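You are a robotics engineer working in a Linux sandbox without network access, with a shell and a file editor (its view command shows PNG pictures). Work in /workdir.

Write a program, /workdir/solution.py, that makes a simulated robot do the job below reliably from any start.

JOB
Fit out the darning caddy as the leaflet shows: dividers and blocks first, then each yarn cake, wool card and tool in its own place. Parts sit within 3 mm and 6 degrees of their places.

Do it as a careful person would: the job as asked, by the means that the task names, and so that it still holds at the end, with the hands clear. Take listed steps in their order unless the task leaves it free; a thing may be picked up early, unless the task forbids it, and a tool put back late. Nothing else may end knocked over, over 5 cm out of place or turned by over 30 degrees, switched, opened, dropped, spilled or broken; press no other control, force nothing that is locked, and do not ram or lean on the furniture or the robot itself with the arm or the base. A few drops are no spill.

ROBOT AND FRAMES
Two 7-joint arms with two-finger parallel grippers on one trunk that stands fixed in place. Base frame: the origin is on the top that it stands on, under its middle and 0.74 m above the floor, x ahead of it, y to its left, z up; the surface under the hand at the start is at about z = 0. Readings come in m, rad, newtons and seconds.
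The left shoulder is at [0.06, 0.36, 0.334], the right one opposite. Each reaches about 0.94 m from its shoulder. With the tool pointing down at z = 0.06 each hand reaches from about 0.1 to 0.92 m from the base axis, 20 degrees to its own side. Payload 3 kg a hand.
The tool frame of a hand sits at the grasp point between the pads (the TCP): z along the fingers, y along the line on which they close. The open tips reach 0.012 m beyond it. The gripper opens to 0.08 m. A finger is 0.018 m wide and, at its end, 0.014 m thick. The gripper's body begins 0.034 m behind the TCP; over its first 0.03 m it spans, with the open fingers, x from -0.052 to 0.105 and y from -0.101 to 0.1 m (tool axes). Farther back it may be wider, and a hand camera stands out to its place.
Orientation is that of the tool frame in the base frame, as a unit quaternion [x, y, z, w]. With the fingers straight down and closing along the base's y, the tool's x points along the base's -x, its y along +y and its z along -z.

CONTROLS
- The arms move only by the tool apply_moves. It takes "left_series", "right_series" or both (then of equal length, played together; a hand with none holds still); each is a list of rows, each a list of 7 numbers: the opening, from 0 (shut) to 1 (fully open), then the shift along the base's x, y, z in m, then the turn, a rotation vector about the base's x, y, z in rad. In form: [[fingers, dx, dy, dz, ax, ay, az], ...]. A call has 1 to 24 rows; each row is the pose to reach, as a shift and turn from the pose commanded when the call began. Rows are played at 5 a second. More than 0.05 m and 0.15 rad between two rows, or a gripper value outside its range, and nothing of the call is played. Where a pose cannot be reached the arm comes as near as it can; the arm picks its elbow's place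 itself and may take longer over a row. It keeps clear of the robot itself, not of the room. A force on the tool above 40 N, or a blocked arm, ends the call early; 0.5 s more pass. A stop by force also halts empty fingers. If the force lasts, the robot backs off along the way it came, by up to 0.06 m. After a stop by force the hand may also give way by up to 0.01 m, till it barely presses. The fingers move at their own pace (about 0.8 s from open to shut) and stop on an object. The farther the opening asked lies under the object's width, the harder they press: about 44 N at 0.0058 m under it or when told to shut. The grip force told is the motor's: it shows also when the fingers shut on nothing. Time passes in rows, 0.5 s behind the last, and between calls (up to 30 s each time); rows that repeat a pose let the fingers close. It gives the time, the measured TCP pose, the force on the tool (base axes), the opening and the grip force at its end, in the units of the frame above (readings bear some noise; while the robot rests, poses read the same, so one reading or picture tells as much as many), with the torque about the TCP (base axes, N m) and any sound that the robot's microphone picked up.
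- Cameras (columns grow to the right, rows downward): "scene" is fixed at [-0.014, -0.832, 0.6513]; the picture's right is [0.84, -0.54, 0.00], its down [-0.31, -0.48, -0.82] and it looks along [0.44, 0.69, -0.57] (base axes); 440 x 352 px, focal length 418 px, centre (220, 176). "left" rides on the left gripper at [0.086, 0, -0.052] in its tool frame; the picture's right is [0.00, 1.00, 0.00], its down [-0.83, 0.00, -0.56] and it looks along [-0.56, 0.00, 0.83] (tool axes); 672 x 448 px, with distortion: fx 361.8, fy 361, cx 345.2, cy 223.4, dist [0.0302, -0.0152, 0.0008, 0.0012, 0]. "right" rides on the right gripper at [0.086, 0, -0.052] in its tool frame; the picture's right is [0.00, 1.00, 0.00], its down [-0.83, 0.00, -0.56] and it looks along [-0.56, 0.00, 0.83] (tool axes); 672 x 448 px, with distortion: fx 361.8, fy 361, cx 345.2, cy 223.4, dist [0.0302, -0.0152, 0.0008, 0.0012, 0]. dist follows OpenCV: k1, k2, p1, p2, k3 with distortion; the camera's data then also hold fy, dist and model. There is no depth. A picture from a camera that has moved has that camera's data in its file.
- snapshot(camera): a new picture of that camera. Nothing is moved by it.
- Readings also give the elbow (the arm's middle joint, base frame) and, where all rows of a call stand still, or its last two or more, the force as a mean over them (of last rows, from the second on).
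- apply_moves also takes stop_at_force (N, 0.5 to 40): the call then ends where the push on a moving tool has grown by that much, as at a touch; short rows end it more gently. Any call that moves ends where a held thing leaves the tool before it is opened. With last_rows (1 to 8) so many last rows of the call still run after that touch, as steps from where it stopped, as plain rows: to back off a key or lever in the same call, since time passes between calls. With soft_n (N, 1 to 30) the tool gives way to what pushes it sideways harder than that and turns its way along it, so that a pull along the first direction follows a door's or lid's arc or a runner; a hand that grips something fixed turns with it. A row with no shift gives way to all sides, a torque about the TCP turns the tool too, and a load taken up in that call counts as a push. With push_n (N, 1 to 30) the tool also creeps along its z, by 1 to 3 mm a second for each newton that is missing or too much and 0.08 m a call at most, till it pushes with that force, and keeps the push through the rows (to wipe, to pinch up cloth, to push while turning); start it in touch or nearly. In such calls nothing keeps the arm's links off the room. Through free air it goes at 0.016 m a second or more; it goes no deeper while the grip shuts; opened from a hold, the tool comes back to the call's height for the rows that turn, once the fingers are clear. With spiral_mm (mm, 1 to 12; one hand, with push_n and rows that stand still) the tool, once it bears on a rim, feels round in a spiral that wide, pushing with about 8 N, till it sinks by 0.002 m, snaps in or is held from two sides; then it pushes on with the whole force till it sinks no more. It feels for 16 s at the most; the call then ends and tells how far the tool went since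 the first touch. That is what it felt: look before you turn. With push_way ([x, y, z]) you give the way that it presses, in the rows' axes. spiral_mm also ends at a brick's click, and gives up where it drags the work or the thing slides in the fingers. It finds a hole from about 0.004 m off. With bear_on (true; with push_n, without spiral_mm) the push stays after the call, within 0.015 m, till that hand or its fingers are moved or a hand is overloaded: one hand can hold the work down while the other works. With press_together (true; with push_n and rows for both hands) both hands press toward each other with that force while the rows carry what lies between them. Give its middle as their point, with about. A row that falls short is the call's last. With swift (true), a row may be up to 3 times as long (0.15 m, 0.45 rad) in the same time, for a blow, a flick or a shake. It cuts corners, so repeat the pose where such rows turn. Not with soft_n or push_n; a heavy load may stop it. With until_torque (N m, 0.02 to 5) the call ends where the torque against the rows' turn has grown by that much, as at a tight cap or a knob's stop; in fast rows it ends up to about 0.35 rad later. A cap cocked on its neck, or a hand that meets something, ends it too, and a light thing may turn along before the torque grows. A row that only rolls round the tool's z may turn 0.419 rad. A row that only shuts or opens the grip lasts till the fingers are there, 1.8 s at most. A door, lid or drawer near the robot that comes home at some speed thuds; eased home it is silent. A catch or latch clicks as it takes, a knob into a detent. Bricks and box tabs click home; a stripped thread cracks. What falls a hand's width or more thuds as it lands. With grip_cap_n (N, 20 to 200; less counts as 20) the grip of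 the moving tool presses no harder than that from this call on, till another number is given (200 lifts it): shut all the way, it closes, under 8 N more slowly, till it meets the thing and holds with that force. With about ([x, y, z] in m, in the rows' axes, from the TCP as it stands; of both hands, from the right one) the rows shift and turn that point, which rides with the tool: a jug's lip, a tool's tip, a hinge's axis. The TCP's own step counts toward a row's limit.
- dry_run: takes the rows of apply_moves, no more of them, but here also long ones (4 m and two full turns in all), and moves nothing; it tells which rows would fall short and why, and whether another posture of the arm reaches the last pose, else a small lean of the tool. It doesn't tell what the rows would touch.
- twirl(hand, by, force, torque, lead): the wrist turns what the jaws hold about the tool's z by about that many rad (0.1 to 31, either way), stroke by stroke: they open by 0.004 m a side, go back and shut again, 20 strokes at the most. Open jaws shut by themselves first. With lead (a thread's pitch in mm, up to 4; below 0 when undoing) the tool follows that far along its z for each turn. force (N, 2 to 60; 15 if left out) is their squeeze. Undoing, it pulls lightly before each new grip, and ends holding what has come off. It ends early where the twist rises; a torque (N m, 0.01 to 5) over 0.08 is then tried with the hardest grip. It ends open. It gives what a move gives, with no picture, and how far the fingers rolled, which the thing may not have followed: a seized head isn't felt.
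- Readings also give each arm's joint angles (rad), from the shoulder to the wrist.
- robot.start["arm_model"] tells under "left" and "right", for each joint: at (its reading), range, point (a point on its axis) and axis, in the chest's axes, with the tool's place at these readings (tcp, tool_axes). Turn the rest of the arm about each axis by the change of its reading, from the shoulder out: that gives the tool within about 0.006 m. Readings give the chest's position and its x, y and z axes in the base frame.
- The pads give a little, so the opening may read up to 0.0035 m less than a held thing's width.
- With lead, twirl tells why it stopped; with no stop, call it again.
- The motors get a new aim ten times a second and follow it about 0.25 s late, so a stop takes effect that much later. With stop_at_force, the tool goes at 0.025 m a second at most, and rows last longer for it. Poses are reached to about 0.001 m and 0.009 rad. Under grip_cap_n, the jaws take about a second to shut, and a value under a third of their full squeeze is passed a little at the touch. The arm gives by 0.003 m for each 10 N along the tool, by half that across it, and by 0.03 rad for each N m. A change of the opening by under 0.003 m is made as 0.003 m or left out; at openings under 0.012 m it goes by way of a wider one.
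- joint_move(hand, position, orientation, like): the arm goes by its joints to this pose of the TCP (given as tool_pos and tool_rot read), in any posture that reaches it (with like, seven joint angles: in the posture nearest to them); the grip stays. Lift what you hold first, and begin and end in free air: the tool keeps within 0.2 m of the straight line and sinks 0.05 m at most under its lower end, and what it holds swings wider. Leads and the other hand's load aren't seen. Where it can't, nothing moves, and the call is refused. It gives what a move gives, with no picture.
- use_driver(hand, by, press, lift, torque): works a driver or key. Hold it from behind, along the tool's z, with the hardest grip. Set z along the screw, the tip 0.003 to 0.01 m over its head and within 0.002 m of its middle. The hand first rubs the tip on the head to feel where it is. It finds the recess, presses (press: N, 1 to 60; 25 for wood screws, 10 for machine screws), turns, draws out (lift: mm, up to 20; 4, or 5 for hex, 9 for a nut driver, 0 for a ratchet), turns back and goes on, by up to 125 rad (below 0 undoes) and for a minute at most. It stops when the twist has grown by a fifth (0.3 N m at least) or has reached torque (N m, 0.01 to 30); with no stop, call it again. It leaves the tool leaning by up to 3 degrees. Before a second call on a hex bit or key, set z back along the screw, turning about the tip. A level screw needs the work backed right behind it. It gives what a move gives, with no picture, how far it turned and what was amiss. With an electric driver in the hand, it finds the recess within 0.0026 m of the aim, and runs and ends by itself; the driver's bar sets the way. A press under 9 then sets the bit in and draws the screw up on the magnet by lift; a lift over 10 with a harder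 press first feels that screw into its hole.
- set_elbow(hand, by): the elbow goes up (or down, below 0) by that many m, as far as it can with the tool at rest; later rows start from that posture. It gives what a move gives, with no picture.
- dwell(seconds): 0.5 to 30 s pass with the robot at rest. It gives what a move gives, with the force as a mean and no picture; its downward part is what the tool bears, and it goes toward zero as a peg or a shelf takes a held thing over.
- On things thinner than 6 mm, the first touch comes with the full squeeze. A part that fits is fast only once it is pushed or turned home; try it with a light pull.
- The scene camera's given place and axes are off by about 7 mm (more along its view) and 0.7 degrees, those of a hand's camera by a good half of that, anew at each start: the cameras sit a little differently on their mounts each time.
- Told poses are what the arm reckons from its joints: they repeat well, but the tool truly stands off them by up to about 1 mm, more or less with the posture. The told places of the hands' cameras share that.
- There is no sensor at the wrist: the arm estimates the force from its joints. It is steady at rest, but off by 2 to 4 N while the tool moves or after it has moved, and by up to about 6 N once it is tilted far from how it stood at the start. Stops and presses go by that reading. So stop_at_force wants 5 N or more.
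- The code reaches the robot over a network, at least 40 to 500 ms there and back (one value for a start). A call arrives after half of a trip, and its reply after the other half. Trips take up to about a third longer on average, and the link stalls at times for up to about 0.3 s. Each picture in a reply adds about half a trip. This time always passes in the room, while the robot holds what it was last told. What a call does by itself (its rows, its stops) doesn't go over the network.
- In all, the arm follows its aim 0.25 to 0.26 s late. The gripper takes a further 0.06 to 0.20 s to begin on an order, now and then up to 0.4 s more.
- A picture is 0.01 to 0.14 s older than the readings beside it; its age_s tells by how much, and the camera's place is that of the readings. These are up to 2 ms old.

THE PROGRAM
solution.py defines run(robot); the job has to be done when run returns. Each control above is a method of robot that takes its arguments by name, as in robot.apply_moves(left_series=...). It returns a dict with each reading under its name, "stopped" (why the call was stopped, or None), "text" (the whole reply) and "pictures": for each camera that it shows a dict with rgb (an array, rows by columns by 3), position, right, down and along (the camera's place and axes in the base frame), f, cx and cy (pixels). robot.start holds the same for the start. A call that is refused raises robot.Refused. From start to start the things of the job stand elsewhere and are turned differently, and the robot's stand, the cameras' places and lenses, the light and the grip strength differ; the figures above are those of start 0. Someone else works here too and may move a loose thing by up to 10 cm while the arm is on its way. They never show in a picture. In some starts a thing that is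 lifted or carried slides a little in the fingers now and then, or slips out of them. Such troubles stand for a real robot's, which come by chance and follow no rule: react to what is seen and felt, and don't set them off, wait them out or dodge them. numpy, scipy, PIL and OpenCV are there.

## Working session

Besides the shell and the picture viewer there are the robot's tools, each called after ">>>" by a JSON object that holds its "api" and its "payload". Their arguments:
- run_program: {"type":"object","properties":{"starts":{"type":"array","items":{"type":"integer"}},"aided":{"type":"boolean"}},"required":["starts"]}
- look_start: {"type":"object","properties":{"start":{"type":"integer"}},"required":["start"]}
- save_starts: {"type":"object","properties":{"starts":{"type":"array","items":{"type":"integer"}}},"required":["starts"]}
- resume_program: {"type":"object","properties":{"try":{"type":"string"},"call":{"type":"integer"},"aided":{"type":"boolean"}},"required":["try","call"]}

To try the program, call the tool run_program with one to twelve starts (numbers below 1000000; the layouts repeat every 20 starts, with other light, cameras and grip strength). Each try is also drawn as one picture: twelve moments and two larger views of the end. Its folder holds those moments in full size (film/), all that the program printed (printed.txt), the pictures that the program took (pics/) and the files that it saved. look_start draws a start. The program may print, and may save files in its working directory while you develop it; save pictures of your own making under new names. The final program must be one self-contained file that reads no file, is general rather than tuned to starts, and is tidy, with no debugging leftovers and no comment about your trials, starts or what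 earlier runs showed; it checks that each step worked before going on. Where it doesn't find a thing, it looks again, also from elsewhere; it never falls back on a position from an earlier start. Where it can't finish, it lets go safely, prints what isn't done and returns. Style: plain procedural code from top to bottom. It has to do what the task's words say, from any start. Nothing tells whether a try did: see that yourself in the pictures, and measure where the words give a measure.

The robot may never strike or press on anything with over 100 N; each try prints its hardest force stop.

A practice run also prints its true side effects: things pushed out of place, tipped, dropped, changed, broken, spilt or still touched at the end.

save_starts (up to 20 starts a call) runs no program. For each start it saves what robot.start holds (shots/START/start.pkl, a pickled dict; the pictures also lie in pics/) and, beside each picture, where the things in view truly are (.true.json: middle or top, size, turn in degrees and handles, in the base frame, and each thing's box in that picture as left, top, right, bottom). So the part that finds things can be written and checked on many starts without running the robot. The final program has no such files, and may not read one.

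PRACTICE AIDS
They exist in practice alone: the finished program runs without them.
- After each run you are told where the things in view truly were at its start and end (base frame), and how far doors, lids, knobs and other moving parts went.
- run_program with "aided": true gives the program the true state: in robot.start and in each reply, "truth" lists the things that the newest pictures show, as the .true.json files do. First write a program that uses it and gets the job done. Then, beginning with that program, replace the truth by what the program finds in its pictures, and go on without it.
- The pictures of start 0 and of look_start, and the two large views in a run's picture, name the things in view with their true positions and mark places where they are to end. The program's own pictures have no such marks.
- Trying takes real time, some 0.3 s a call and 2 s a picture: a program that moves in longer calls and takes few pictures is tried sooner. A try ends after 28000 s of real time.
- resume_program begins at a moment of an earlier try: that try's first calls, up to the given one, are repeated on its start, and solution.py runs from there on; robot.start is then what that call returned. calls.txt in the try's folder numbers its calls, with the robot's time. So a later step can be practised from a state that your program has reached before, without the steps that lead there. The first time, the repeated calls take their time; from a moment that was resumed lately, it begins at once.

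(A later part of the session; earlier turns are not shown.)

```bash
cd /workdir && cat src/p3_motion.py src/p4_survey.py
```

```text
# ---------------------------------------------------------------- driving the arms

SHOULDERS = {"left": np.array([60.0, 360, 334]), "right": np.array([60.0, -360, 334])}
OUTWARD = {"left": 1, "right": -1}
OTHER = {"left": "right", "right": "left"}
FULL_OPENING = 80.0
DOWN = pose(turn=(0, 180, 0))


def tool_pose(point, yaw, pitch=0):
    """Fingers down; at yaw 0 the camera is on the robot's side, and a pitch makes it look more steeply."""
    return pose(point) @ spun(yaw) @ pose(turn=(0, pitch, 0)) @ DOWN


def note(reply):
    """Take over the readings of a reply; what a hand holds moves with it."""
    for side, hand in HANDS.items():
        hand["tool"] = pose(1000 * np.array(reply[f"{side}_tool_pos"]))
        hand["tool"][:3, :3] = Rotation.from_quat(reply[f"{side}_tool_rot"]).as_matrix()
        hand["opening"] = 1000 * reply[f"{side}_opening"]
        hand["force"] = np.array(reply[f"{side}_force"])
        hand["elbow"] = 1000 * np.array(reply[f"{side}_elbow"])
        if hand["holds"]:
            WORLD[hand["holds"]] = hand["tool"] @ hand["grasp"]
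    return reply


def check_loads():
    for hand in HANDS.values():
        if hand["holds"] and hand["opening"] < 0.4 * hand["width"]:
            name, hand["holds"] = hand["holds"], None
            raise RuntimeError(f"the {name} slipped out of the fingers")


def rows_for(side, poses):
    aim, fingers = HANDS[side]["aim"], HANDS[side]["fingers"] / FULL_OPENING
    return [[float(value) for value in (fingers, *(frame[:3, 3] - aim[:3, 3]) / 1000,
                                        *np.radians(turn_of(frame @ inverse(aim))))] for frame in poses]


def play(robot, side, poses, **options):
    """Lead a hand through poses; tells whether it got through without a stop."""
    hand, through = HANDS[side], True
    for first in range(0, len(poses), 22):
        batch = poses[first:first + 22]
        reply = note(robot.apply_moves(**{f"{side}_series": rows_for(side, batch)}, **options))
        through = not reply["stopped"] and "out of reach" not in reply["text"]
        hand["aim"] = batch[-1] if through else hand["tool"]
        if not through:
            break
    check_loads()
    return through


def straight(start, goal, step):
    """The poses on the straight way to a goal, so many mm apart."""
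    shift, turn = goal[:3, 3] - start[:3, 3], turn_of(goal @ inverse(start))
    count = int(max(length(shift) / step, length(turn) / min(7, step))) + 1
    return [pose(share * shift) @ turned(start, share * turn, start[:3, 3])
            for share in np.arange(1, count + 1) / count]


def glide(robot, side, goal, step, **options):
    return play(robot, side, straight(HANDS[side]["aim"], goal, step), **options)


def rest(robot, seconds=1.0):
    note(robot.dwell(seconds=seconds))
    check_loads()


def set_fingers(robot, side, opening, **options):
    HANDS[side]["fingers"] = float(np.clip(opening, 0, FULL_OPENING))
    play(robot, side, [HANDS[side]["aim"]] * 2, **options)


def shift_hand(robot, side, motion):
    """Make a small, exact move. The joints stick, so the hand hops up and comes down to its new aim."""
    aim = motion @ HANDS[side]["aim"]
    play(robot, side, [pose(share * np.array([1.5, 1.5, 5])) @ turned(aim, share * UP, aim[:3, 3])
                       for share in (1, 1, 0.6, 0.3, 0.1, 0)])
    rest(robot, 0.6)


def take_view(robot, side):
    return make_view(side, robot.snapshot(camera=side)["pictures"][side])


# ---------------------------------------------------------------- keeping clear

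def polar(side, tool):
    """A tool pose as the shoulder has it: reach, direction, height, twist of the wrist, and two leans."""
    offset, upright = tool[:3, 3] - SHOULDERS[side], tool @ inverse(DOWN)
    quaternion = Rotation.from_matrix(upright[:3, :3]).as_quat()
    yaw = 2 * np.degrees(np.arctan2(quaternion[2], quaternion[3]))
    twist = wrapped(yaw - bearing(offset) + 45 * OUTWARD[side])
    return np.array([length(offset[:2]), bearing(offset), tool[2, 3], twist, *turn_of(spun(-yaw) @ upright)[:2]])


def from_polar(side, values):
    reach, direction, height, twist, *lean = values
    point = SHOULDERS[side] * (1, 1, 0) + reach * heading(direction) + height * UP
    return pose(point) @ spun(twist + direction - 45 * OUTWARD[side]) @ pose(turn=(*lean, 0)) @ DOWN


def wrist_of(side, tool):
    flange = tool[:3, 3] - 207 * tool[:3, 2]
    back = SHOULDERS[side] - flange
    return flange + 88 * unit(back - (back @ tool[:3, 2]) * tool[:3, 2])


def strain(side, tool):
    """0 for a pose that comes easily to an arm, 1 for one at the end of its range."""
    arm = wrist_of(side, tool) - SHOULDERS[side]
    bend = angle_between(tool[:3, 2], unit(arm) - 0.6 * UP)
    return max(0, (290 - length(arm[:2])) / 90, (length(arm) - 640) / 65,
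               (abs(polar(side, tool)[3]) - 110) / 45, (bend - 95) / 30)


def reachable(robot, side, poses):
    """Ask the robot whether the arm can follow these poses."""
    picks = np.unique(np.linspace(0, len(poses) - 1, 24).round().astype(int))
    reply = robot.dry_run(**{f"{side}_series": rows_for(side, [poses[index] for index in picks])})
    return f"{side} hand would fall short" not in reply


def world_cloud(without=()):
    return np.vstack([np.zeros((0, 3))] + [carry(frame, shape_of(name)["cloud"]) for name, frame in WORLD.items()
                                           if name != "board" and name not in without])


def floor_under(points):
    if "board" not in WORLD:
        return np.full(points.shape[:-1], BOARD_TOP)
    local = carry(inverse(WORLD["board"]), points)[..., :2]
    return BOARD_TOP * np.all(np.abs(local) < SHAPES["board"]["half"][:2] + 3, axis=-1)


def hand_gap(tool, opening, cloud, most=20):
    """The least distance from a hand to the table and to a cloud of points, up to a limit."""
    boxes = np.array(hand_boxes(opening))
    corners = carry(tool, np.vstack([lattice(*corners.T) for corners in boxes]))
    cloud = cloud[within(cloud, [(corners.min(axis=0) - most, corners.max(axis=0) + most)])]
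    local, gap = carry(inverse(tool), cloud), min(most, np.min(corners[:, 2] - floor_under(corners)))
    for low, high in boxes:
        near = local[within(local, [(low - gap - 1, high + gap + 1)])]
        beyond = np.maximum(low - near, near - high)
        gap = np.min(length(np.maximum(beyond, 0)) + np.minimum(beyond.max(axis=1), 0), initial=gap)
    return gap


def part_gap(name, frame):
    """The least distance from a part in this pose to anything else."""
    points = shape_of(name)["cloud"]
    points = carry(frame, points[::1 + len(points) // 500])
    solids = [solid for other in WORLD if other != name for solid in solids_of(other)
              if length(solid[0][:2, 3] - frame[:2, 3]) < length(solid[1]) + 130]
    return min(distances(points, solids).min(), points[:, 2].min())


def arm_balls(side, tool, elbow=None):
    """Centres of balls, 45 mm in radius, that cover a hand and its forearm."""
    wrist = wrist_of(side, tool)
    elbow = (wrist + SHOULDERS[side]) / 2 + 220 * UP if elbow is None else elbow
    hand = [(0, y, z) for y in (-70, -25, 25, 70) for z in (-75, -15 - abs(y) / 2)]
    hand += [(70, 0, -60), *[(x, y, z) for x in (-20, 20) for y in (-20, 20) for z in (-130, -185, -240)]]
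    forearm = np.linspace(wrist, elbow, 8)[:, None] + 22 * lattice((-1, 1), (-1, 1), (0,))
    return np.vstack([carry(tool, hand), forearm.reshape(-1, 3)])


def arms_gap(side, tool):
    other = HANDS[OTHER[side]]
    return length(arm_balls(side, tool)[:, None] - arm_balls(OTHER[side], other["tool"], other["elbow"])).min() - 90


def route(side, start, goal):
    """The lowest way that keeps hand and load clear of things: up, round the shoulder, and down."""
    hand = HANDS[side]
    cloud = world_cloud([hand["holds"]])
    first, last = polar(side, start), polar(side, goal)
    change = np.abs(last - first)
    count = int(max(length(np.array([change[0], change[2], np.radians(change[1]) * max(first[0], last[0])])) / 35,
                    (change[1] + change[3] + length(change[4:])) / 7)) + 1
    opening = max(hand["opening"], hand["fingers"])

    def clear(tool):
        return hand_gap(tool, opening, cloud) > 14 and not (
            hand["holds"] and part_gap(hand["holds"], tool @ hand["grasp"]) < 18)

    values = np.linspace(first, last, count + 1)
    hanging = carry(hand["grasp"], shape_of(hand["holds"])["cloud"])[:, 2].max() if hand["holds"] else 12
    height = max(min(first[2], last[2]), 320 * ("leaflet" not in WORLD), (100 + hanging) * (count > 2))
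    for index in range(count + 1):
        while height < 480 and not clear(raised(from_polar(side, values[index]), max(0, height - values[index, 2]))):
            height += 8
    values[:, 2] = np.maximum(values[:, 2], height)
    across = [from_polar(side, row) for row in values]
    return [*straight(start, across[0], 25), *across, *straight(across[-1], goal, 25)]


def parking(side):
    return tool_pose((340, 640 * OUTWARD[side], 350), 20 * OUTWARD[side])


def make_way(robot, side, way):
    """Park the other hand if it stands too near to the way that a hand is to take."""
    other = OTHER[side]
    if min(arms_gap(side, tool) for tool in way) < min(25, arms_gap(side, way[0]) - 3):
        if not play(robot, other, route(other, HANDS[other]["aim"], parking(other))):
            raise RuntimeError(f"the {other} hand is in the way")


def travel(robot, side, goal):
    """Bring a hand to a pose in free air."""
    way = route(side, HANDS[side]["aim"], goal)
    make_way(robot, side, way)
    if not play(robot, side, way):
        raise RuntimeError(f"the {side} hand was stopped on its way")


def viewpoints(side, point, distance, pitches):
    """Tool poses from which a hand's camera has a point in the free part of its picture."""
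    for yaw, pitch in itertools.product(range(0, 360, 15), pitches):
        tool = tool_pose((0, 0, 0), yaw, pitch)
        camera = tool @ HANDS[side]["mount"]
        yield pose(point - carry(camera, (0, -0.08 * distance, distance))) @ tool


def look_from(robot, side, tool):
    travel(robot, side, tool)
    rest(robot)
    return take_view(robot, side)


# ---------------------------------------------------------------- finding the things

# How far a pose may be off: along x, y, z and about them.
LEVEL_PLAY = (3, 3, 0.5, 0.15, 0.15, 2)
STANDING_PLAY = (2, 2, 0.5, 1.5, 1.5, 3)
LOOSE_PLAY = (3, 3, 4, 8, 8, 8)

UPRIGHT = (0, 0, 0)
STAND_FLOOR = 13.0


def tilt_of(name):
    return angle_between(WORLD[name][:3, 2], UP)


def fallen_tilts(name):
    if KIND[name] in ROUND:
        return [(0, 102 if KIND[name] == "mushroom" else 90, 0)]
    if KIND[name] in FLAT:
        return [(90, 0, 0)]
    return [(90, 0, 0), (0, 90, 0), (180, 0, 0)]


def ground(views, name):
    """Where a loose part is nearly upright on the board or the table, take it to be exactly so."""
    frame, floor = WORLD[name], floor_under(WORLD[name][:3, 3])
    if tilt_of(name) < 7 and abs(frame[2, 3] - floor) < 5:
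        WORLD[name] = pose((*middle_of(name)[:2], floor)) @ spun(bearing(frame[:3, 0]))
        fit(views, {name: (2, 2, 0.2, 0.2, 0.2, 3)})


def find(views, name, middle=(450, 0), span=(300, 640), fallen=False, least=SURE):
    """Search the views for a thing, round a point. Flat parts, tools and blocks count as upright unless fallen."""
    kind = KIND[name]
    if kind in ("board", "basket", "leaflet"):
        tilt = (0, -55, 0) if kind == "leaflet" else UPRIGHT
        rests = resting(name, [tilt], [0], range(-12, 13, 2))
        return locate(views, name, [rests], middle, span, (4, 4, 0.3, 0.1, 0.1, 1.5), least)
    if name not in SEAT:
        return locate(views, name, [resting(name, [UPRIGHT], [BOARD_TOP])], middle, span, LEVEL_PLAY, least)
    if kind in IN_STANDS and not fallen:
        return locate(views, name, [resting(name, [UPRIGHT], [STAND_FLOOR])], middle, span, STANDING_PLAY, least)
    tilts = [UPRIGHT] + (fallen_tilts(name) if fallen or kind in ROUND else [])
    found = locate(views, name, [resting(name, [tilt], [6]) for tilt in tilts], middle, span, LOOSE_PLAY, least)
    if found:
        ground(views, name)
    return found


def overviews(robot, places=((375, 430), (375, 220), (375, 0))):
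    """Views from high up: each empty hand takes them on its own side."""
    tool = tool_pose((0, 0, 0), 0, 25)
    return [look_from(robot, side, pose((x, y * OUTWARD[side], 440) - (tool @ hand["mount"])[:3, 3]) @ tool)
            for side, hand in HANDS.items() if not hand["holds"] for x, y in places]


def look_at(robot, side, point, distance, pitch, yaw):
    """A view of a point, from as near the wished yaw as the arm can have it."""
    tools = [tool for tool in viewpoints(side, point, distance, (pitch, pitch + 20)) if strain(side, tool) < 0.9]
    cloud = world_cloud()
    for tool in sorted(tools, key=lambda tool: length(turn_of(tool @ inverse(tool_pose(point, yaw, pitch)))))[:8]:
        if hand_gap(tool, FULL_OPENING, cloud) > 15 and reachable(robot, side, route(side, HANDS[side]["aim"], tool)):
            return [look_from(robot, side, tool)]
    return []


def face_label(views):
    """Turn the caddy's pose so that its x points away from the side that bears the label."""
    paper = []
    for end in (-1, 1):
        points = carry(WORLD["caddy"], lattice([72.1 * end], range(-25, 26, 5), range(14, 27, 4)))
        shares = [0]
        for view in views:
            eye, pixels = camera_of(view)[:3, 3], project(view, points)[0]
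            if end * unit(eye - points[0]) @ WORLD["caddy"][:3, 0] > 0.25 and framed(view, pixels).all():
                colours = sample(view["rgb"], pixels[None])[0] * HANDS[view["side"]]["gains"]
                shares.append(np.median(colours.min(axis=1) / (colours.max(axis=1) + 1)))
        paper.append(max(shares))
    if paper[1] > paper[0] + 0.15 and paper[0] > 0:
        WORLD["caddy"] = WORLD["caddy"] @ spun(180)


def survey(robot):
    """Look the table over, calibrate both cameras on the caddy, and find all things."""
    for side in sorted(HANDS, key=lambda side: -HANDS[side]["tool"][1, 3] * OUTWARD[side]):
        travel(robot, side, parking(side))
    wide = overviews(robot)
    if not find(wide, "caddy"):
        wide += overviews(robot, ((480, 330), (480, 110)))
        if not find(wide, "caddy"):
            raise RuntimeError("the caddy is not to be seen")
    find(wide, "leaflet", (680, 0), (200, 450))
    near = [view for side in ("right", "left") for yaw, pitch in ((0, 30), (0, 0), (80, 10), (160, 10))
            for view in look_at(robot, side, middle_of("caddy"), 270, pitch, -yaw * OUTWARD[side])]
    for view in wide + near:
        align_view(view, "caddy", (5, 5, 4, 0.5, 0.5, 1.5))
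        view.pop("field", None)
    fit(wide + near, {"caddy": (20, 20, 0.7, 0.1, 0.1, 5)}, exact=(), calibrate=True)
    if find(wide, "leaflet", (680, 0), (200, 450)):
        for side in HANDS:
            balance_colours(wide + near, side)
    face_label(near)
    for name in ("board", "first stand", "second stand"):
        find(wide, name)
    find(wide, "basket", (400, 650), (200, 200))
    for name in ("slotted block", "drilled block", "rack"):
        find(wide + near, name)
    for name in SEAT:
        if name not in WORLD:
            look_for(robot, wide, name)


def look_for(robot, views, name):
    """Find a part: in the views at hand, else by closer looks at its stands, else by new overviews."""
    if "divider" in name and homes_of(name) and find(views, name, middle_of("rack"), (60, 60)):
        return True
    if "divider" not in name and find(views, name):
        return True
    for home in homes_of(name):
        side = "left" if middle_of(home)[1] > 0 else "right"
        closer = [view for yaw in (0, 90) for view in look_at(robot, side, middle_of(home) + 30 * UP, 270, 0,
                                                              -yaw * OUTWARD[side])]
        if find(closer, name, middle_of(home), (110, 110)):
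            return True
    if find(views, name, fallen=True):
        return True
    views = overviews(robot, ((400, 520), (520, 330), (520, 110), (330, 60)))
    return find(views, name, fallen=True) or (KIND[name] in IN_STANDS and find(views, name))


def in_view(views, name):
    """Whether the views show enough of a thing to tell if it is there."""
    return any(seen and len(seen["points"]) > 25 and len(seen_skin(view, name)) > 25
               for view in views for seen in [seen_edges(view, name)])


def follow_changes(views, names):
    """Look for those of the loose things that the views do not show where they were."""
    for name in names:
        if name in WORLD and name not in PLACED and not holder_of(name) and in_view(views, name):
            known = dict(WORLD)
            gone = support(views, name) < SURE and refine(views, name, STANDING_PLAY) < SURE
            WORLD.update(known)
            if gone:
                find(views, name, middle_of(name), (125, 125), least=1.8 * SURE)


def look_again(robot, name):
    """After a surprise: look the table over, and find the part that is being worked on afresh."""
    views = overviews(robot)
    if not holder_of(name):
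        WORLD.pop(name, None)
    follow_changes(views, ["caddy", "rack", "first stand", "second stand", *SEAT])
    return name in WORLD or look_for(robot, views, name)
```

```bash
cd /workdir && cat src/p5_job.py
```

```text
# ---------------------------------------------------------------- choosing a grip

# For each kind: its width in the fingers, and where on it (x, z) the tool may take it.
GRIPS = {"long divider": (4, [(0, 42)]), "short divider": (4, [(0, 41), (17, 32), (-17, 32)]),
         "slotted block": (54, [(0, 44)]), "drilled block": (54, [(0, 44)]), "cake": (49, [(0, 44.5)]),
         "mushroom": (19, [(0, 66)]), "card": (3, [(0, 64)]), "tool": (12, [(0, 57)]),
         "needle case": (16, [(0, 65)])}
LYING_GRIPS = {"cake": (24, 30, 36), "mushroom": (60, 68), "tool": (45, 55), "needle case": (50, 62)}


def steadied(name):
    """The pose for which a grip is chosen: upright if the part nearly is, a round one with its y level."""
    frame = WORLD[name]
    if tilt_of(name) < 6:
        hold = (0, 0, GRIPS[KIND[name]][1][0][1])
        return pose(carry(frame, hold) - hold) @ spun(bearing(frame[:3, 0]))
    if KIND[name] in ROUND:
        return frame @ spun(bearing(frame[2, :2]))
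    return frame


def grips_of(name):
    """Tool poses in the frame of a part, each with the width that the fingers meet and its pitch."""
    kind = KIND[name]
    width, spots = GRIPS[kind]
    yaws = np.arange(0, 360, 7.5 if kind in ROUND else 180 if kind in FLAT else 90)
    pitches = (0, -10, 10, -20, 20, -30, 30)
    if kind in ROUND and tilt_of(name) > 50:
        spots, yaws, pitches = [(0, z) for z in LYING_GRIPS[kind]], (0, 180), range(-65, 66, 5)
    return [(tool_pose((x, 0, z), yaw, pitch), width + 4 * ("block" in kind and yaw % 180 == 90), pitch)
            for (x, z), yaw, pitch in itertools.product(spots, yaws, pitches)]


def seat_of(name, frame=None):
    """A part's place, in that turn about its axis which looks the same and is nearest to its pose."""
    holder, place = SEAT[name]
    seat = WORLD[holder] @ place
    if KIND[name] == "short divider" and "long divider" in PLACED:
        slack = carry(inverse(WORLD["caddy"]), carry(WORLD["long divider"], (place[1, 3] * np.sign(
            WORLD["long divider"][:3, 0] @ WORLD["caddy"][:3, 1]), 0, 0))) - place[:3, 3]
        seat = WORLD["caddy"] @ pose(np.clip(slack, -0.6, 0.6) * (0.5, 0.5, 0)) @ place
    relative = inverse(seat) @ (WORLD[name] if frame is None else frame)
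    spin = np.degrees(np.arctan2(relative[1, 0] - relative[0, 1], relative[0, 0] + relative[1, 1]))
    if KIND[name] in ROUND:
        return seat @ spun(spin)
    return seat @ spun(180 * (abs(spin) > 90 and KIND[name] != "drilled block"))


def spins_of(name):
    kind = KIND[name]
    return np.arange(0, 360, 7.5) if kind in ROUND else [0] if kind == "drilled block" else [0, 180]


def free_spots(name):
    """Upright poses for a part on the open board, the nearest first."""
    spots = carry(WORLD["board"], lattice(range(-135, 136, 30), range(-405, 406, 30), [BOARD_TOP]))
    solids = [solid for other in WORLD if other not in (name, "board") for solid in solids_of(other)]
    room = distances(spots + 10 * UP, solids)
    spots = spots[np.argsort(length(spots - middle_of(name)) - 4 * np.minimum(room, 110))]
    return [pose((*spot[:2], BOARD_TOP)) for spot in spots[:24:4]]


def finger_room(tool, width, spares, cloud):
    """The cost of having open fingers round a part there, and the opening that suits."""
    for cost, spare in enumerate(spares):
        opening = float(np.clip(width + spare, 12.5, FULL_OPENING))
        gap = hand_gap(tool, opening, cloud, 8)
        if gap > 1.2:
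            return 0.5 * cost + (8 - gap) / 8, opening
    return np.inf, None


def effort(side, tool):
    load = strain(side, tool)
    crossing = max(0, -OUTWARD[side] * tool[1, 3]) / 250
    return np.inf if load > 1.1 else max(1.5 * load, 9 * load - 4.5) + crossing + abs(polar(side, tool)[3]) / 400


def alike(plan, name, side, grip):
    return plan["name"] == name and plan["side"] == side and length(turn_of(inverse(plan["grip"]) @ grip)) < 9


def plans_for(name, goals):
    """All ways to take a part and bring it to one of the goals (pose and cost), the best first."""
    cloud, own, start = world_cloud([name]), shape_of(name)["cloud"], steadied(name)
    plans, endings = [], {}
    for grip, width, pitch in grips_of(name):
        taking, opening = finger_room(start @ grip, width, (24, 14, 7), cloud)
        if taking == np.inf or hand_gap(raised(grip, 500), width + 7, own + 500 * UP) < 0.3:
            continue
        efforts = {side: taking + abs(pitch) / 20 + effort(side, start @ grip)
                   + sum(alike(miss, name, side, grip) for miss in MISSES) for side in HANDS}
        for goal, cost in goals:
            tool = goal @ grip
            key = tuple(np.round(tool.ravel(), 2))
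            if key not in endings:
                for drop in (0, 4, 8, 12):
                    leaving, release = finger_room(raised(tool, drop), width, (14, 8, 4), cloud)
                    if leaving < np.inf:
                        break
                endings[key] = {side: leaving + 0.25 * drop + effort(side, tool) for side in HANDS}, drop, release
            ending, drop, release = endings[key]
            plans += [{"cost": efforts[side] + ending[side] + cost, "name": name, "side": side, "grip": grip,
                       "width": width, "opening": opening, "start": start, "goal": goal, "drop": drop,
                       "release": release} for side in HANDS]
    return sorted((plan for plan in plans if plan["cost"] < np.inf), key=lambda plan: plan["cost"])


def feasible(robot, name, plan):
    side, take, leave = plan["side"], steadied(name) @ plan["grip"], plan["goal"] @ plan["grip"]
    stops = [HANDS[side]["aim"], raised(take, 110), take, raised(take, 110), raised(leave, 110), leave]
    way = [from_polar(side, row) for first, last in zip(stops, stops[1:])
           for row in np.linspace(polar(side, first), polar(side, last), 5)[1:]]
    make_way(robot, side, way)
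    return reachable(robot, side, way)


def choose_plan(robot, name):
    """A plan that ends in the part's place if there is one, else one that stands it on the board."""
    turn_cost = 1.0 if KIND[name] in ("card", "tool", "needle case") else 0.0
    seats = [(seat_of(name) @ spun(spin), turn_cost * (spin != 0)) for spin in spins_of(name)]
    spots = [(spot @ spun(spin), 0.1 * rank) for rank, spot in enumerate(free_spots(name))
             for spin in range(0, 360, 15)]
    for final, goals in ((True, seats), (False, spots)):
        if final and tilt_of(name) > 50:
            continue
        plans = plans_for(name, goals)
        while plans:
            plan = plans[0]
            if feasible(robot, name, plan):
                return {**plan, "final": final}
            plans = [other for other in plans if not alike(other, name, plan["side"], plan["grip"])]
    raise RuntimeError(f"neither hand can take the {name} as it lies")


# ---------------------------------------------------------------- taking a part

def still_there(view, name):
    """Measure a loose part, and its stand, afresh in a close view; tells whether it is where it was thought to be."""
    known, stand = dict(WORLD), carrier_of(name)
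    play = ((2, 2, 1, 2, 2, 4) if tilt_of(name) > 7 else (0.7, 1, 0.2, 2, 0.2, 0.3) if KIND[name] in FLAT
            else (1, 1, 0.2, 1, 1, 3) if KIND[name] in IN_STANDS else (2, 2, 0.2, 0.2, 0.2, 3))
    if not stand or refine([view], stand, (2, 2, 0.3, 0.1, 0.1, 1.2)) > SURE:
        if refine([view], name, play) > SURE and length(WORLD[name][:3, 3] - known[name][:3, 3]) < 10:
            return True
    WORLD.update(known)
    return False


def take(robot, name, plan):
    side = plan["side"]
    hand, start = HANDS[side], steadied(name)
    hand["fingers"] = max(plan["opening"], 30)
    travel(robot, side, raised(start @ plan["grip"], 50))
    set_fingers(robot, side, plan["opening"])
    view = take_view(robot, side)
    if not still_there(view, name):
        raise RuntimeError(f"the {name} is not where it was")
    follow_changes([view], [other for other in SEAT if KIND[other] not in IN_STANDS])
    target = pose(steadied(name)[:3, 3]) @ pose(-start[:3, 3]) @ start @ plan["grip"]
    if KIND[name] not in ROUND:
        target = steadied(name) @ plan["grip"]
    if hand_gap(target, plan["opening"], world_cloud([name])) < 0.3:
        raise RuntimeError(f"there is no room for the fingers round the {name}")
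    glide(robot, side, raised(target, 30), 10)
    if not glide(robot, side, target, 4, stop_at_force=9):
        raise RuntimeError(f"the fingers met something on their way to the {name}")
    set_fingers(robot, side, 0, grip_cap_n=30)
    if not plan["width"] - 3.5 < hand["opening"] < plan["width"] + 4 or hand["opening"] < 1:
        raise RuntimeError(f"the fingers did not close on the {name}")
    hand.update(holds=name, width=plan["width"], grasp=inverse(plan["grip"]), plan=plan)
    WORLD[name] = hand["tool"] @ hand["grasp"]
    glide(robot, side, raised(hand["aim"], 30), 5)


# ---------------------------------------------------------------- putting a part in its place

IN_HAND_PLAY = (2.5, 0.8, 2.5, 1, 3, 0.5)
SLIDING_PLAYS = (IN_HAND_PLAY, (3, 0.8, 7, 2, 4, 0.5), (7, 0.8, 7, 1, 5, 0.5), (4, 0.8, 5, 2, 12, 0.5))
TRACKING_PLAY = (0.8, 0.4, 0.8, 0.6, 1.5, 0.3)
SEATED_PLAY = (1.5, 1.5, 1.5, 2.5, 2.5, 0.7)
# How well the foot of each kind is lined up before it goes down.
FINE = {"long divider": 0.6, "short divider": 0.6, "slotted block": 0.8, "drilled block": 0.8, "cake": 1.0,
        "mushroom": 1.0, "card": 0.6, "tool": 0.45, "needle case": 0.45}


def foot_offsets(name):
    """For the corners of a part's foot: how far they are from their places, in the axes of the place."""
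    half = shape_of(name)["half"] * (0.3 if KIND[name] in ROUND else 1)
    corners = lattice((-half[0], half[0]), (-half[1], half[1]), [0])
    return carry(inverse(seat_of(name)) @ WORLD[name], corners) - corners


def doubt(views, name):
    """How unsure the foot of a part would remain after fitting it to these views."""
    knowledge = np.eye(6) / 9
    for view in views:
        seen = seen_edges(view, name)
        if seen:
            levers = leverage(seen, WORLD[name]) * seen["weight"][:, None]
            knowledge += levers.T @ levers / 6
    return np.sqrt(np.diag(inverse(knowledge))[:5] @ (1, 1, 0.3, 0.3, 0.3))


def post_watcher(robot, view, name):
    """Bring the free hand to where its camera best adds to the view of the hand that holds a part."""
    holder, side = HANDS[view["side"]], OTHER[view["side"]]
    hand, cloud = HANDS[side], world_cloud()
    point = (WORLD[name][:3, 3] + seat_of(name)[:3, 3]) / 2 + 5 * UP
    hands = hand_solids(holder["tool"], holder["opening"], 1.5)
    options = []
    for tool in [hand["aim"], *viewpoints(side, point, 290, (-25, -10)), *viewpoints(side, point, 350, (-25,))]:
        if strain(side, tool) < 0.6 and arms_gap(side, tool) > 35 and hand_gap(tool, FULL_OPENING, cloud) > 15:
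            planned = {**view, "side": side, "told": tool @ hand["mount"], "error": np.eye(4),
                       "hands": hands + hand_solids(tool, FULL_OPENING, 1.5, "fingers")}
            cost = doubt([view, planned], name) + 0.1 * doubt([planned], "caddy") + 0.03 * effort(side, tool)
            options.append((cost * (0.92 if tool is hand["aim"] else 1), tool))
    for _, tool in sorted(options, key=lambda option: option[0])[:10]:
        if tool is hand["aim"] and hand["fingers"] == FULL_OPENING:
            return
        hand["fingers"] = FULL_OPENING
        way = route(side, hand["aim"], tool)
        if min(arms_gap(side, step) for step in way) > 20 and reachable(robot, side, way):
            play(robot, side, way)
            return rest(robot)


def settle(views, name, plays):
    """Fit a part within the first of the plays, or within another one if that suits much better."""
    frame, results = WORLD[name], []
    for play in plays:
        WORLD[name] = frame
        results.append((refine(views, name, play) - 0.08 * bool(results), WORLD[name]))
    WORLD[name] = max(results, key=lambda result: result[0])[1]


def measure(robot, side, name, *plays):
    """Fit a part and the things that take it to new views of both hands; gives the part's support."""
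    views = [take_view(robot, side), take_view(robot, OTHER[side])]
    if in_view(views[1:], "caddy"):
        align_view(views[1], "caddy", (1.2, 1.2, 1, 0.1, 0.1, 0.3))
    settle(views, name, plays)
    plays = {"caddy": (1.5, 1.5, 0.8, 0.15, 0.15, 0.7), name: plays[0]}
    if SEAT[name][0] != "caddy":
        plays[SEAT[name][0]] = (0.5, 0.5, 0.2, 0.2, 0.2, 0.7)
    elif KIND[name] == "short divider":
        plays["long divider"] = (0.3, 0.3, 0.2, 0.5, 0.5, 0.2)
    fit(views, plays, exact=(side,))
    if HANDS[side]["holds"]:
        HANDS[side]["grasp"] = inverse(HANDS[side]["tool"]) @ WORLD[name]
    return support(views, name)


def rim_height(name):
    """How far above its place a part comes to the narrow part of its way in."""
    seat = seat_of(name)
    narrow = max(1.6, part_gap(name, raised(seat, 8)) + 0.6)
    return next(height for height in range(60, 7, -1) if part_gap(name, raised(seat, height)) < narrow) - 1


def line_up(robot, side, name, height):
    """Hold a part right over its place, at a height."""
    for _ in range(4):
        shift_hand(robot, side, raised(seat_of(name), height) @ inverse(WORLD[name]))
        if measure(robot, side, name, TRACKING_PLAY, *SLIDING_PLAYS[:2]) < 0.4 * SURE:
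            raise RuntimeError(f"the {name} is not to be seen in the fingers")
        offsets = foot_offsets(name)
        if np.abs(offsets[:, :2]).max() < FINE[KIND[name]] and np.ptp(offsets[:, 2]) < 1.5:
            return


def wiggle(robot, side, name, size):
    """Feel round in growing circles, with the push that the hand has."""
    aim, foot = HANDS[side]["aim"], WORLD[name][:3, 3]
    twist = 0 if KIND[name] in ROUND else np.degrees(0.7 * size / shape_of(name)["half"][0])
    play(robot, side, [pose(size * share * heading(67 * step))
                       @ turned(aim, twist * share * np.sin(0.45 * step) * UP, foot)
                       for step, share in enumerate([*np.linspace(0.4, 1, 19), 0.5, 0, 0])])


def lower(robot, side, name, height, step, **options):
    glide(robot, side, raised(HANDS[side]["aim"], height - foot_offsets(name)[:, 2].mean()), step, **options)


def enter(robot, side, name, rim):
    """Lower a part that is lined up past the rim of its place; tells whether it was seen to go in."""
    lower(robot, side, name, rim - 3, 0.8)
    for size in (0, 1.0, 1.6):
        if size:
            wiggle(robot, side, name, size)
        rest(robot, 0.5)
        measure(robot, side, name, TRACKING_PLAY, IN_HAND_PLAY)
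        if foot_offsets(name)[:, 2].max() < rim - 1.2:
            return True
    return False


def sink(robot, side, name, height):
    """Lower a part that has gone in to a height over its place; tells whether it got there."""
    for size in (0, 1.0, 1.6):
        if size:
            glide(robot, side, raised(HANDS[side]["aim"], -2), 1)
            wiggle(robot, side, name, size)
            rest(robot, 0.5)
            measure(robot, side, name, TRACKING_PLAY, IN_HAND_PLAY)
        lower(robot, side, name, height, 2, stop_at_force=8)
        if foot_offsets(name)[:, 2].mean() < height + 2.5:
            return True
    return False


def insert(robot, name, plan):
    side, hand = plan["side"], HANDS[plan["side"]]
    goal, rim = seat_of(name, plan["goal"]), rim_height(name)
    travel(robot, side, raised(goal, rim + 22) @ inverse(hand["grasp"]))
    rest(robot)
    view = take_view(robot, side)
    if refine([view], "caddy", (2, 2, 0.3, 0.05, 0.05, 1)) < SURE:
        raise RuntimeError("the caddy is not where it was")
    post_watcher(robot, view, name)
    for _ in range(3):
        if measure(robot, side, name, *SLIDING_PLAYS) < 0.5 * SURE:
            raise RuntimeError(f"the {name} is not to be seen in the fingers")
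        glide(robot, side, raised(seat_of(name), rim + 10) @ inverse(hand["grasp"]), 3)
        line_up(robot, side, name, rim + 3)
        if enter(robot, side, name, rim) and sink(robot, side, name, plan["drop"]):
            return
        lower(robot, side, name, rim + 12, 3)
        rest(robot)
    raise RuntimeError(f"the {name} does not go into its place")


def set_down(robot, name, goal):
    side = holder_of(name)
    hand = HANDS[side]
    travel(robot, side, raised(goal @ inverse(hand["grasp"]), 35))
    rest(robot)
    settle([take_view(robot, side)], name, SLIDING_PLAYS)
    hand["grasp"] = inverse(hand["tool"]) @ WORLD[name]
    glide(robot, side, raised(goal @ inverse(hand["grasp"]), 22), 4)
    glide(robot, side, raised(hand["aim"], -26), 1.5, stop_at_force=6)


def let_go(robot, side, opening):
    hand = HANDS[side]
    hand["holds"] = None
    set_fingers(robot, side, opening)
    glide(robot, side, raised(hand["aim"], 25), 5)
    glide(robot, side, raised(hand["aim"], 30), 15)
    rest(robot)


def in_place(name):
    """Cakes and the mushroom have room to stand off; all else is right once it is down in its place."""
    error = inverse(seat_of(name)) @ WORLD[name]
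    middle = shape_of(name)["middle"]
    offset = carry(error, middle) - middle
    roomy = KIND[name] in ("cake", "mushroom")
    return (length(offset[:2]) < (2.4 if roomy else 4.5) and offset[2] < 2.8
            and length(turn_of(error)) < (5 if roomy else 8))


# ---------------------------------------------------------------- the job

def move_part(robot, name):
    """Take a part, unless it is held already, and bring it to its place or stand it up on the board."""
    if not holder_of(name):
        MISSES.append(choose_plan(robot, name))
        take(robot, name, MISSES[-1])
    plan = HANDS[holder_of(name)]["plan"]
    if plan["final"]:
        insert(robot, name, plan)
    else:
        set_down(robot, name, plan["goal"])
    let_go(robot, plan["side"], plan["release"])
    WORLD[name] = seat_of(name) if plan["final"] else plan["goal"]
    if plan["final"]:
        if measure(robot, plan["side"], name, SEATED_PLAY) < 0.6 * SURE:
            raise RuntimeError(f"the {name} is not to be seen in its place")
        if in_place(name):
            PLACED.append(name)


def back_off(robot):
    """Lift both hands clear of whatever they are near; empty fingers that are shut open a little first."""
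    for side, hand in HANDS.items():
        if not hand["holds"] and hand["fingers"] == 0:
            set_fingers(robot, side, max(hand["opening"] + 6, 12.5))
        if hand["aim"][2, 3] < 170:
            glide(robot, side, raised(hand["aim"], 55), 6)


def put_back(robot, name):
    """Return a held part to where it was taken from."""
    plan = HANDS[holder_of(name)]["plan"]
    set_down(robot, name, plan["start"])
    let_go(robot, plan["side"], plan["opening"])


def fit_part(robot, name):
    """Work on one part until it has been seen in its place; tells whether that came about."""
    trouble = name not in WORLD
    for attempt in range(8):
        try:
            if trouble:
                back_off(robot)
                if holder_of(name) and attempt % 3 == 0:
                    put_back(robot, name)
                if not look_again(robot, name):
                    raise RuntimeError(f"the {name} is not to be found")
            trouble = False
            move_part(robot, name)
        except (RuntimeError, robot.Refused) as error:
            print(f"Trouble with the {name}: {error}.")
            trouble = True
        if name in PLACED:
            return True
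    return False


def withdraw(robot):
    """Let go of what is still held, and take both hands out of the way."""
    back_off(robot)
    for side, hand in HANDS.items():
        if hand["holds"]:
            put_back(robot, hand["holds"])
    for side in sorted(HANDS, key=lambda side: -HANDS[side]["tool"][1, 3] * OUTWARD[side]):
        travel(robot, side, parking(side))


def run(robot):
    for state in (WORLD, PLACED, MISSES):
        state.clear()
    HANDS.update({side: {"holds": None, "fix": np.eye(4), "gains": np.ones(3)} for side in OTHER})
    note(robot.start)
    for side, hand in HANDS.items():
        hand.update(aim=hand["tool"], fingers=FULL_OPENING,
                    mount=inverse(hand["tool"]) @ told_camera(robot.start["pictures"][side]))
    try:
        survey(robot)
        for name in SEAT:
            if not fit_part(robot, name):
                break
        withdraw(robot)
    except (RuntimeError, robot.Refused) as error:
        print(f"Stopped: {error}.")
    missing = [name for name in SEAT if name not in PLACED]
    print(f"Not done: {', '.join(missing)}." if missing else "All parts are in their places.")
```

```bash
cd /workdir && cat src/dev.py lib.py tr.py sv.py build.py ed.py lim2.py; ls runs | tail -30; nproc; free -g
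```

```text
# ================= development wrapper
import pickle as _pk, time as _time, traceback as _tb, os as _os
_T = {"t": 0, "n": 0, "f": open("trace.txt", "w"), "views": [], "last": None, "v": 0}
def _log(*a):
    print(f"[{_T['n']} {_T['t']:.0f}s]", *a, file=_T["f"], flush=True)
def _show(T): return f"[{T[0,3]:.1f} {T[1,3]:.1f} {T[2,3]:.1f} yaw {bearing(T[:3,0]):.1f} tilt {angle_between(T[:3,2],UP):.1f}]"
def _r(a, n=1): return np.round(np.asarray(a, float), n).tolist()
class _Robot:
    def __init__(s, r): s._r = r; s.start = r.start; s.Refused = r.Refused
    def __getattr__(s, k):
        f = getattr(s._r, k)
        def g(**kw):
            r = f(**kw); _T["n"] += 1
            if "t" in r: _T["t"] = r["t"]
            ex = " | ".join(l for l in r["text"].split("\n") if not l.startswith(("left_", "right_", "chest", "t:", "left joints", "right joints")))
            if k != "snapshot" and ex.strip() and (k != "dry_run" or "fall short" in ex): _log("  reply", k, ex[:260])
            if "truth" in r: _T["truth"] = r["truth"]
            return r
        return g
def _wrap(name, before=None, after=None):
    f = globals()[name]
    def g(*a, **k):
        if before: before(*a, **k)
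        r = f(*a, **k)
        if after: after(r, *a, **k)
        return r
    globals()[name] = g
def _state():
    return dict(MISSES=list(MISSES), WORLD=dict(WORLD), HANDS={s: dict(h) for s, h in HANDS.items()}, PLACED=list(PLACED))
_take_view = take_view
def take_view(robot, side):
    v = _take_view(robot, side); v["id"] = _T["v"]; _T["v"] += 1; v["call"] = _T["n"]; _T["views"].append(v)
    for old in _T["views"][:-30]: old["colours"].clear(); old.pop("field", None)
    _T["views"] = _T["views"][-30:]
    _pk.dump({**{k: v[k] for k in ("side", "lens", "told", "hands", "id", "call")}, "jpg": cv2.imencode(".jpg", v["rgb"].round().astype(np.uint8), [1, 98, cv2.IMWRITE_JPEG_SAMPLING_FACTOR, cv2.IMWRITE_JPEG_SAMPLING_FACTOR_444])[1], "before": _state()}, _T["vf"])
    return v
def _mark(tag, ids=None):
    vs = [v for v in _T["views"] if ids is None or v["id"] in ids]
    _pk.dump({"tag": tag, "ids": ids, "errors": {v["id"]: v["error"] for v in vs}, "call": _T["n"], **_state()}, _T["vf"]); _T["vf"].flush()
_T["vf"] = open("views.pkl", "wb")
def _a_measure(r, robot, side, name, *a, **k):
    o = foot_offsets(name); h = HANDS[side]; ids = [_T["v"] - 2, _T["v"] - 1]
    _log(f"  meas v{ids[0]} s={r:.2f} dx={o[:,0].mean():.2f} dy={_r(o[[0,3],1],2)} z={_r(o[[0,3],2])} tilt={tilt_of(name):.1f} F={_r(h['force'])} lag={_r(h['tool'][:3,3]-h['aim'][:3,3])} op={h['opening']:.1f} cad={_r(WORLD['caddy'][:3,3])},{bearing(WORLD['caddy'][:3,0]):.2f}" + (f" gr={_r(inverse(h['grasp'])[:3,3])}" if h["holds"] else ""))
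    _mark("measure " + name, ids)
_wrap("measure", after=_a_measure)
_wrap("choose_plan", after=lambda p, robot, name: _log("PLAN", name, _show(WORLD[name]), p["side"], f"cost {p['cost']:.1f} open {p['opening']} rel {p['release']} drop {p['drop']} final {p['final']} grip {_r(p['grip'][:3,3])} pitch {angle_between(p['grip'][:3,2],-UP):.0f} take {_r(polar(p['side'], steadied(name) @ p['grip']),0)} leave {_r(polar(p['side'], p['goal'] @ p['grip']),0)}"))
_wrap("find", after=lambda r, views, name, *a, **k: _log("  find", name, r, _show(WORLD[name]) if r else "", f"{support(views, name):.2f}" if r else "", "v", views[0].get("id") if views else None, len(views)))
_wrap("still_there", after=lambda r, view, name: (_log("  still", name, r, _show(WORLD[name]), f"v{view['id']} s={support([view], name):.2f}"), _mark("still " + name, [view["id"]])))
_wrap("survey", after=lambda r, robot: (_mark("survey"), _log("fix", [_r([*h["fix"][:3, 3], *turn_of(h["fix"])], 2) for h in HANDS.values()], _show(WORLD["caddy"]))))
_wrap("take", after=lambda r, robot, name, plan: _log("  took op", HANDS[plan["side"]]["opening"]))
_wrap("wiggle", before=lambda robot, side, name, size: _log("  wiggle", size))
_wrap("rim_height", after=lambda r, name: _log("  rim", r))
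_wrap("post_watcher", after=lambda r, robot, view, name: _log("  watcher", _r(HANDS[OTHER[view["side"]]]["tool"][:3, 3], 0), _r(polar(OTHER[view["side"]], HANDS[OTHER[view["side"]]]["tool"])[3:], 0)))
_wrap("fit_part", before=lambda robot, name: (_pk.dump(_state(), open(f"state_{_T['n']}.pkl", "wb")), _log("PART", name)), after=lambda r, robot, name: _log("DONE" if r else "FAILED", name, f"cpu {_time.process_time():.0f}"))
_settle = settle
def settle(views, name, plays):
    f = WORLD[name]; _settle(views, name, plays); d = inverse(f) @ WORLD[name]
    if plays == SLIDING_PLAYS: _log(f"  grasp v{views[0]['id']} s={support(views, name):.2f} moved {_r(d[:3,3])} {_r(turn_of(d))}")
    if len(views) == 1: _mark("grasp " + name, [views[0]["id"]])
_print = print
def print(*a, **k):
    if "file" not in k:
        _log("PRINT", *a)
        if str(a[0]).startswith("Trouble"):
            key = a[0].split(":")[0]; _T[key] = _T.get(key, 0) + 1
            if _T[key] >= _T.get("limit", 4): raise KeyError("too many troubles")
    _print(*a, **k)
_run = run
def run(robot):
    try:
        _run(_Robot(robot))
    except Exception:
        _log(_tb.format_exc()); _print(_tb.format_exc()[-300:])
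    _mark("end"); _log("END cpu", _time.process_time())
import glob,pickle,time,sys
_src=''.join(open(f).read() for f in sorted(glob.glob('/workdir/src/p[0-9]_*.py')))
open('/workdir/_all.py','w').write(_src)
exec(compile(_src,'/workdir/_all.py','exec'))
from mont import mont
np.set_printoptions(precision=2,suppress=True,linewidth=200)
def tool_from(r,s):
    T=pose(1000*np.array(r[s+'_tool_pos']));T[:3,:3]=Rotation.from_quat(r[s+'_tool_rot']).as_matrix();return T
def init_hands(start):
    WORLD.clear();PLACED.clear()
    for s in('left','right'):
        T=tool_from(start,s)
        HANDS[s]=dict(tool=pose((0,0,2000)),opening=80,holds=None,fix=np.eye(4),gains=np.ones(3),mount=inverse(T)@told_camera(start['pictures'][s]))
def draw(view,names,zoom=None,size=(672,448),pad=15):
    pts=[(n,seen_edges(view,n)) for n in names if n in WORLD];pts=[s['pixels'] for n,s in pts if s]
    im=np.clip(view['rgb'],0,255).astype(np.uint8)
    lo=np.zeros(2,int);hi=np.array(im.shape[1::-1])
    if zoom:
        z=[seen_edges(view,n) for n in zoom if n in WORLD];z=[s['pixels'] for s in z if s]
        if z:
            z=np.vstack(z);c=(z.min(0)+z.max(0))/2;h=np.ptp(z,axis=0)/2+pad;h=np.array(size)*max(h/size);h=h/max(1,max(2*h/hi))
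            c=np.clip(c,h,hi-h);lo=np.maximum(c-h,0).astype(int);hi=(c+h).astype(int)
    c=im[lo[1]:hi[1],lo[0]:hi[0]];k=np.array(size)/c.shape[1::-1]
    im=cv2.resize(c,size,interpolation=cv2.INTER_CUBIC)
    for p in pts:
        for a in (p-lo+0.5)*k-0.5:
            cv2.circle(im,(int(round(a[0])),int(round(a[1]))),1 if k[0]>2.5 else 0,(0,255,0),-1)
    return im[::-1,::-1].copy()
def show(T): return f"[{T[0,3]:.1f} {T[1,3]:.1f} {T[2,3]:.1f} yaw {bearing(T[:3,0]):.2f} tilt {angle_between(T[:3,2],UP):.1f}]"
def load(f):
    L=pickle.load(open(f,'rb'));init_hands(L[-1][2]);W,H,E=pickle.load(open('/workdir/keep.pkl','rb'))[f]
    WORLD.update(W);HANDS.update(H)
    V=[(n,make_view(h,s['pictures'][h])) for n,h,s in L if h]
    for (n,v),e in zip(V,E): v['error']=e
    return L,V
def plane_pic(view,origin,u,w,size,res):
    """picture in the plane origin+u*col*res+w*row*res"""
    P=np.vstack([np.column_stack([np.array(u)*res,np.array(w)*res,origin]),[0,0,1]])
    H=view['lens']@inverse(camera_of(view))[:3]@P
    return np.clip(cv2.warpPerspective(view['rgb'],H,size,flags=cv2.INTER_CUBIC|cv2.WARP_INVERSE_MAP),0,255).astype(np.uint8)
def stream(run):
    f=open(f'/workdir/runs/{run}/views.pkl','rb');V={};M=[]
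    while True:
        try: o=pickle.load(f)
        except Exception: break
        if 'jpg' in o: V[o['id']]=o
        else: M.append(o)
    return V,M
def setstate(s):
    WORLD.clear();WORLD.update(s['WORLD']);HANDS.clear();HANDS.update({k:dict(v) for k,v in s['HANDS'].items()});PLACED[:]=s['PLACED']
def unpack(o,err=None):
    return {**o,'rgb':cv2.imdecode(o['jpg'],1).astype(np.float32),'colours':{},'error':np.eye(4) if err is None else err}
def at_mark(V,M,vid):
    m=next(m for m in M if m['ids'] and vid in m['ids']);setstate(m)
    return m,[unpack(V[i],m['errors'].get(i)) for i in m['ids']]
import sys,re
"""short digest of traces"""
ALL='-a' in sys.argv
for run in [a for a in sys.argv[1:] if a!='-a']:
    L=open(f'runs/{run}/trace.txt').read().split('\n'); print('==',run)
    cur=None
    def flush():
        if cur:
            t=' '.join(cur['ev']); n=sum('/' in e and e[0] in '-0123456789' for e in cur['ev'])
            if ALL or n>6 or any(k in t for k in('!','W','<','REGR','STILL','[','(s','tilt','END')): print(cur['head'],'|',t)
    for l in L:
        m=re.match(r'\[(\d+) (\d+)s\] +(.*)',l)
        if not m: 
            if 'Error' in l and not l.startswith((' ','RuntimeError','KeyError: \'too')): print(l[:150])
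            continue
        n,t,s=m.groups()
        if s.startswith('PART'): flush(); cur={'head':f'{n} {s[5:]}','ev':[]}
        elif cur is None:
            if s.startswith('find') and ('False' in s or float(re.search(r'\] ([\d.]+) v',s).group(1))<0.36): print('  ',s[:90])
            if s.startswith(('PRINT','reply')): print('  ',s[:150])
        elif s.startswith('PLAN'):
            g=re.search(r'tilt ([\d.]+)\] (\w+) cost ([\d.]+).*drop (\d+) final (\w+).*pitch (\d+)',s).groups(); cur['ev'].append(f"{g[1][0].upper()} c{g[2]}"+(f" p{g[5]}" if g[5]!='0' else '')+(f" d{g[3]}" if g[3]!='0' else '')+(f" tilt{g[0]}" if float(g[0])>6 else '')+('' if g[4]=='True' else ' REGRASP'))
        elif s.startswith('meas'):
            g=re.search(r's=([\d.]+) dx=([-\d.]+) dy=\[([-\d.]+), ([-\d.]+)\] z=\[([-\d.]+), ([-\d.]+)\]',s).groups(); v=list(map(float,g))
            cur['ev'].append(f"{(v[4]+v[5])/2:.0f}/{max(abs(v[1]),abs(v[2]),abs(v[3])):.1f}"+(f"(s{v[0]})" if v[0]<0.25 else ''))
        elif s.startswith('wiggle'): cur['ev'].append('W')
        elif s.startswith('grasp'):
            g=re.search(r's=([\d.]+) moved (\[.*?\]) (\[.*?\])',s).groups(); a,b=eval(g[1]),eval(g[2])
            if max(map(abs,a))>4 or max(map(abs,b))>4 or float(g[0])<0.3: cur['ev'].append(f"G{a}{b}s{g[0]}".replace(' ',''))
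        elif s.startswith('still'):
            if 'False' in s or float(s.split('s=')[-1])<0.36: cur['ev'].append('STILL?'+s.split('s=')[-1])
        elif s.startswith('find'): cur['ev'].append('<'+s[5:80].split(' v ')[0]+'>')
        elif s.startswith('PRINT'): cur['ev'].append(f'\n   !{n} '+s[6:].split(': ')[-1]+'\n  ')
        elif s.startswith('reply') and 'dry_run' not in s and 'as much as was asked' not in s: cur['ev'].append(f'\n   [{n} '+s[18:170]+']\n  ')
        elif s.startswith(('END','NOTE')): cur['ev'].append(f'{n} {t}s {s[:100]}')
    flush()
from lib import *
run=sys.argv[1];V,M=stream(run);out=[]
for a in sys.argv[2:]:
    m,vs=at_mark(V,M,int(a));name=m['tag'].split(' ',1)[1]
    out+=[draw(v,[name,SEAT[name][0]],[name],size=(420,300),pad=40) for v in vs]
mont(out,4,'v/a.png',(420,300))
import glob,sys,base64,zlib
src=''.join(open(f).read() for f in sorted(glob.glob('/workdir/src/p[0-9]_*.py')))
if len(sys.argv)<2 or sys.argv[1]!='final':
    src+=open('/workdir/src/dev.py').read()
    for extra in sys.argv[1:]:
        if extra.endswith('.pkl'):
            b=base64.b64encode(zlib.compress(open(extra,'rb').read())).decode()
            src+=f"""
import base64 as _b, zlib as _z
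def survey(robot):
    s = _pk.loads(_z.decompress(_b.b64decode("{b}")))
    WORLD.update(s["WORLD"]); HANDS.update(s["HANDS"]); PLACED[:] = s["PLACED"]
_RI = _Robot.__init__
def _init(s, r):
    _RI(s, r); s.start = dict(r.dwell(seconds=0.5)); s.start["pictures"] = dict.fromkeys(OTHER, dict(position=[0,0,0], right=[1,0,0], down=[0,1,0], along=[0,0,1]))
    _T["n"] = {int(extra.split('_')[-1][:-4])+1}
_Robot.__init__ = _init
_fp = fit_part
def fit_part(robot, name): return name in PLACED or _fp(robot, name)
"""
        else: src+=open(extra).read()
compile(src,'solution.py','exec')
open('/workdir/solution.py','w').write(src);print(len(src.split('\n')),'lines')
p1,p2,p3,p4,p5=['/workdir/src/'+n for n in('p1_shapes.py','p2_vision.py','p3_motion.py','p4_survey.py','p5_job.py')]
dev='/workdir/src/dev.py'
def sub(f,a,b):
    s=open(f).read(); assert s.count(a)==1,(f,a,s.count(a)); open(f,'w').write(s.replace(a,b))
def refn(f,name,new):
    """replace a top-level function"""
    import re
    s=open(f).read(); i=s.index(f'def {name}('); m=re.search(r'\n\n\n(?=\S)',s[i:]); j=i+m.start()+1 if m else len(s)
    open(f,'w').write(s[:i]+new.strip('\n')+'\n'+s[j:])
_T["limit"]=3
003_start0
004_start0
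005_start4
006_start4
007_start4
008_start4
009_start12
009_start14
009_start3
010_start20
010_start25
010_start26
010_start28
010_start29
010_start37
010_start41
011_start4
012_start2
012_start4
013_start4
014_start4
015_start6
015_start7
015_start9
016_start10
016_start11
016_start13
016_start17
016_start5
016_start8
2
               total        used        free      shared  buff/cache   available
Mem:               3           0           3           0           0           3
Swap:              0           0           0
```

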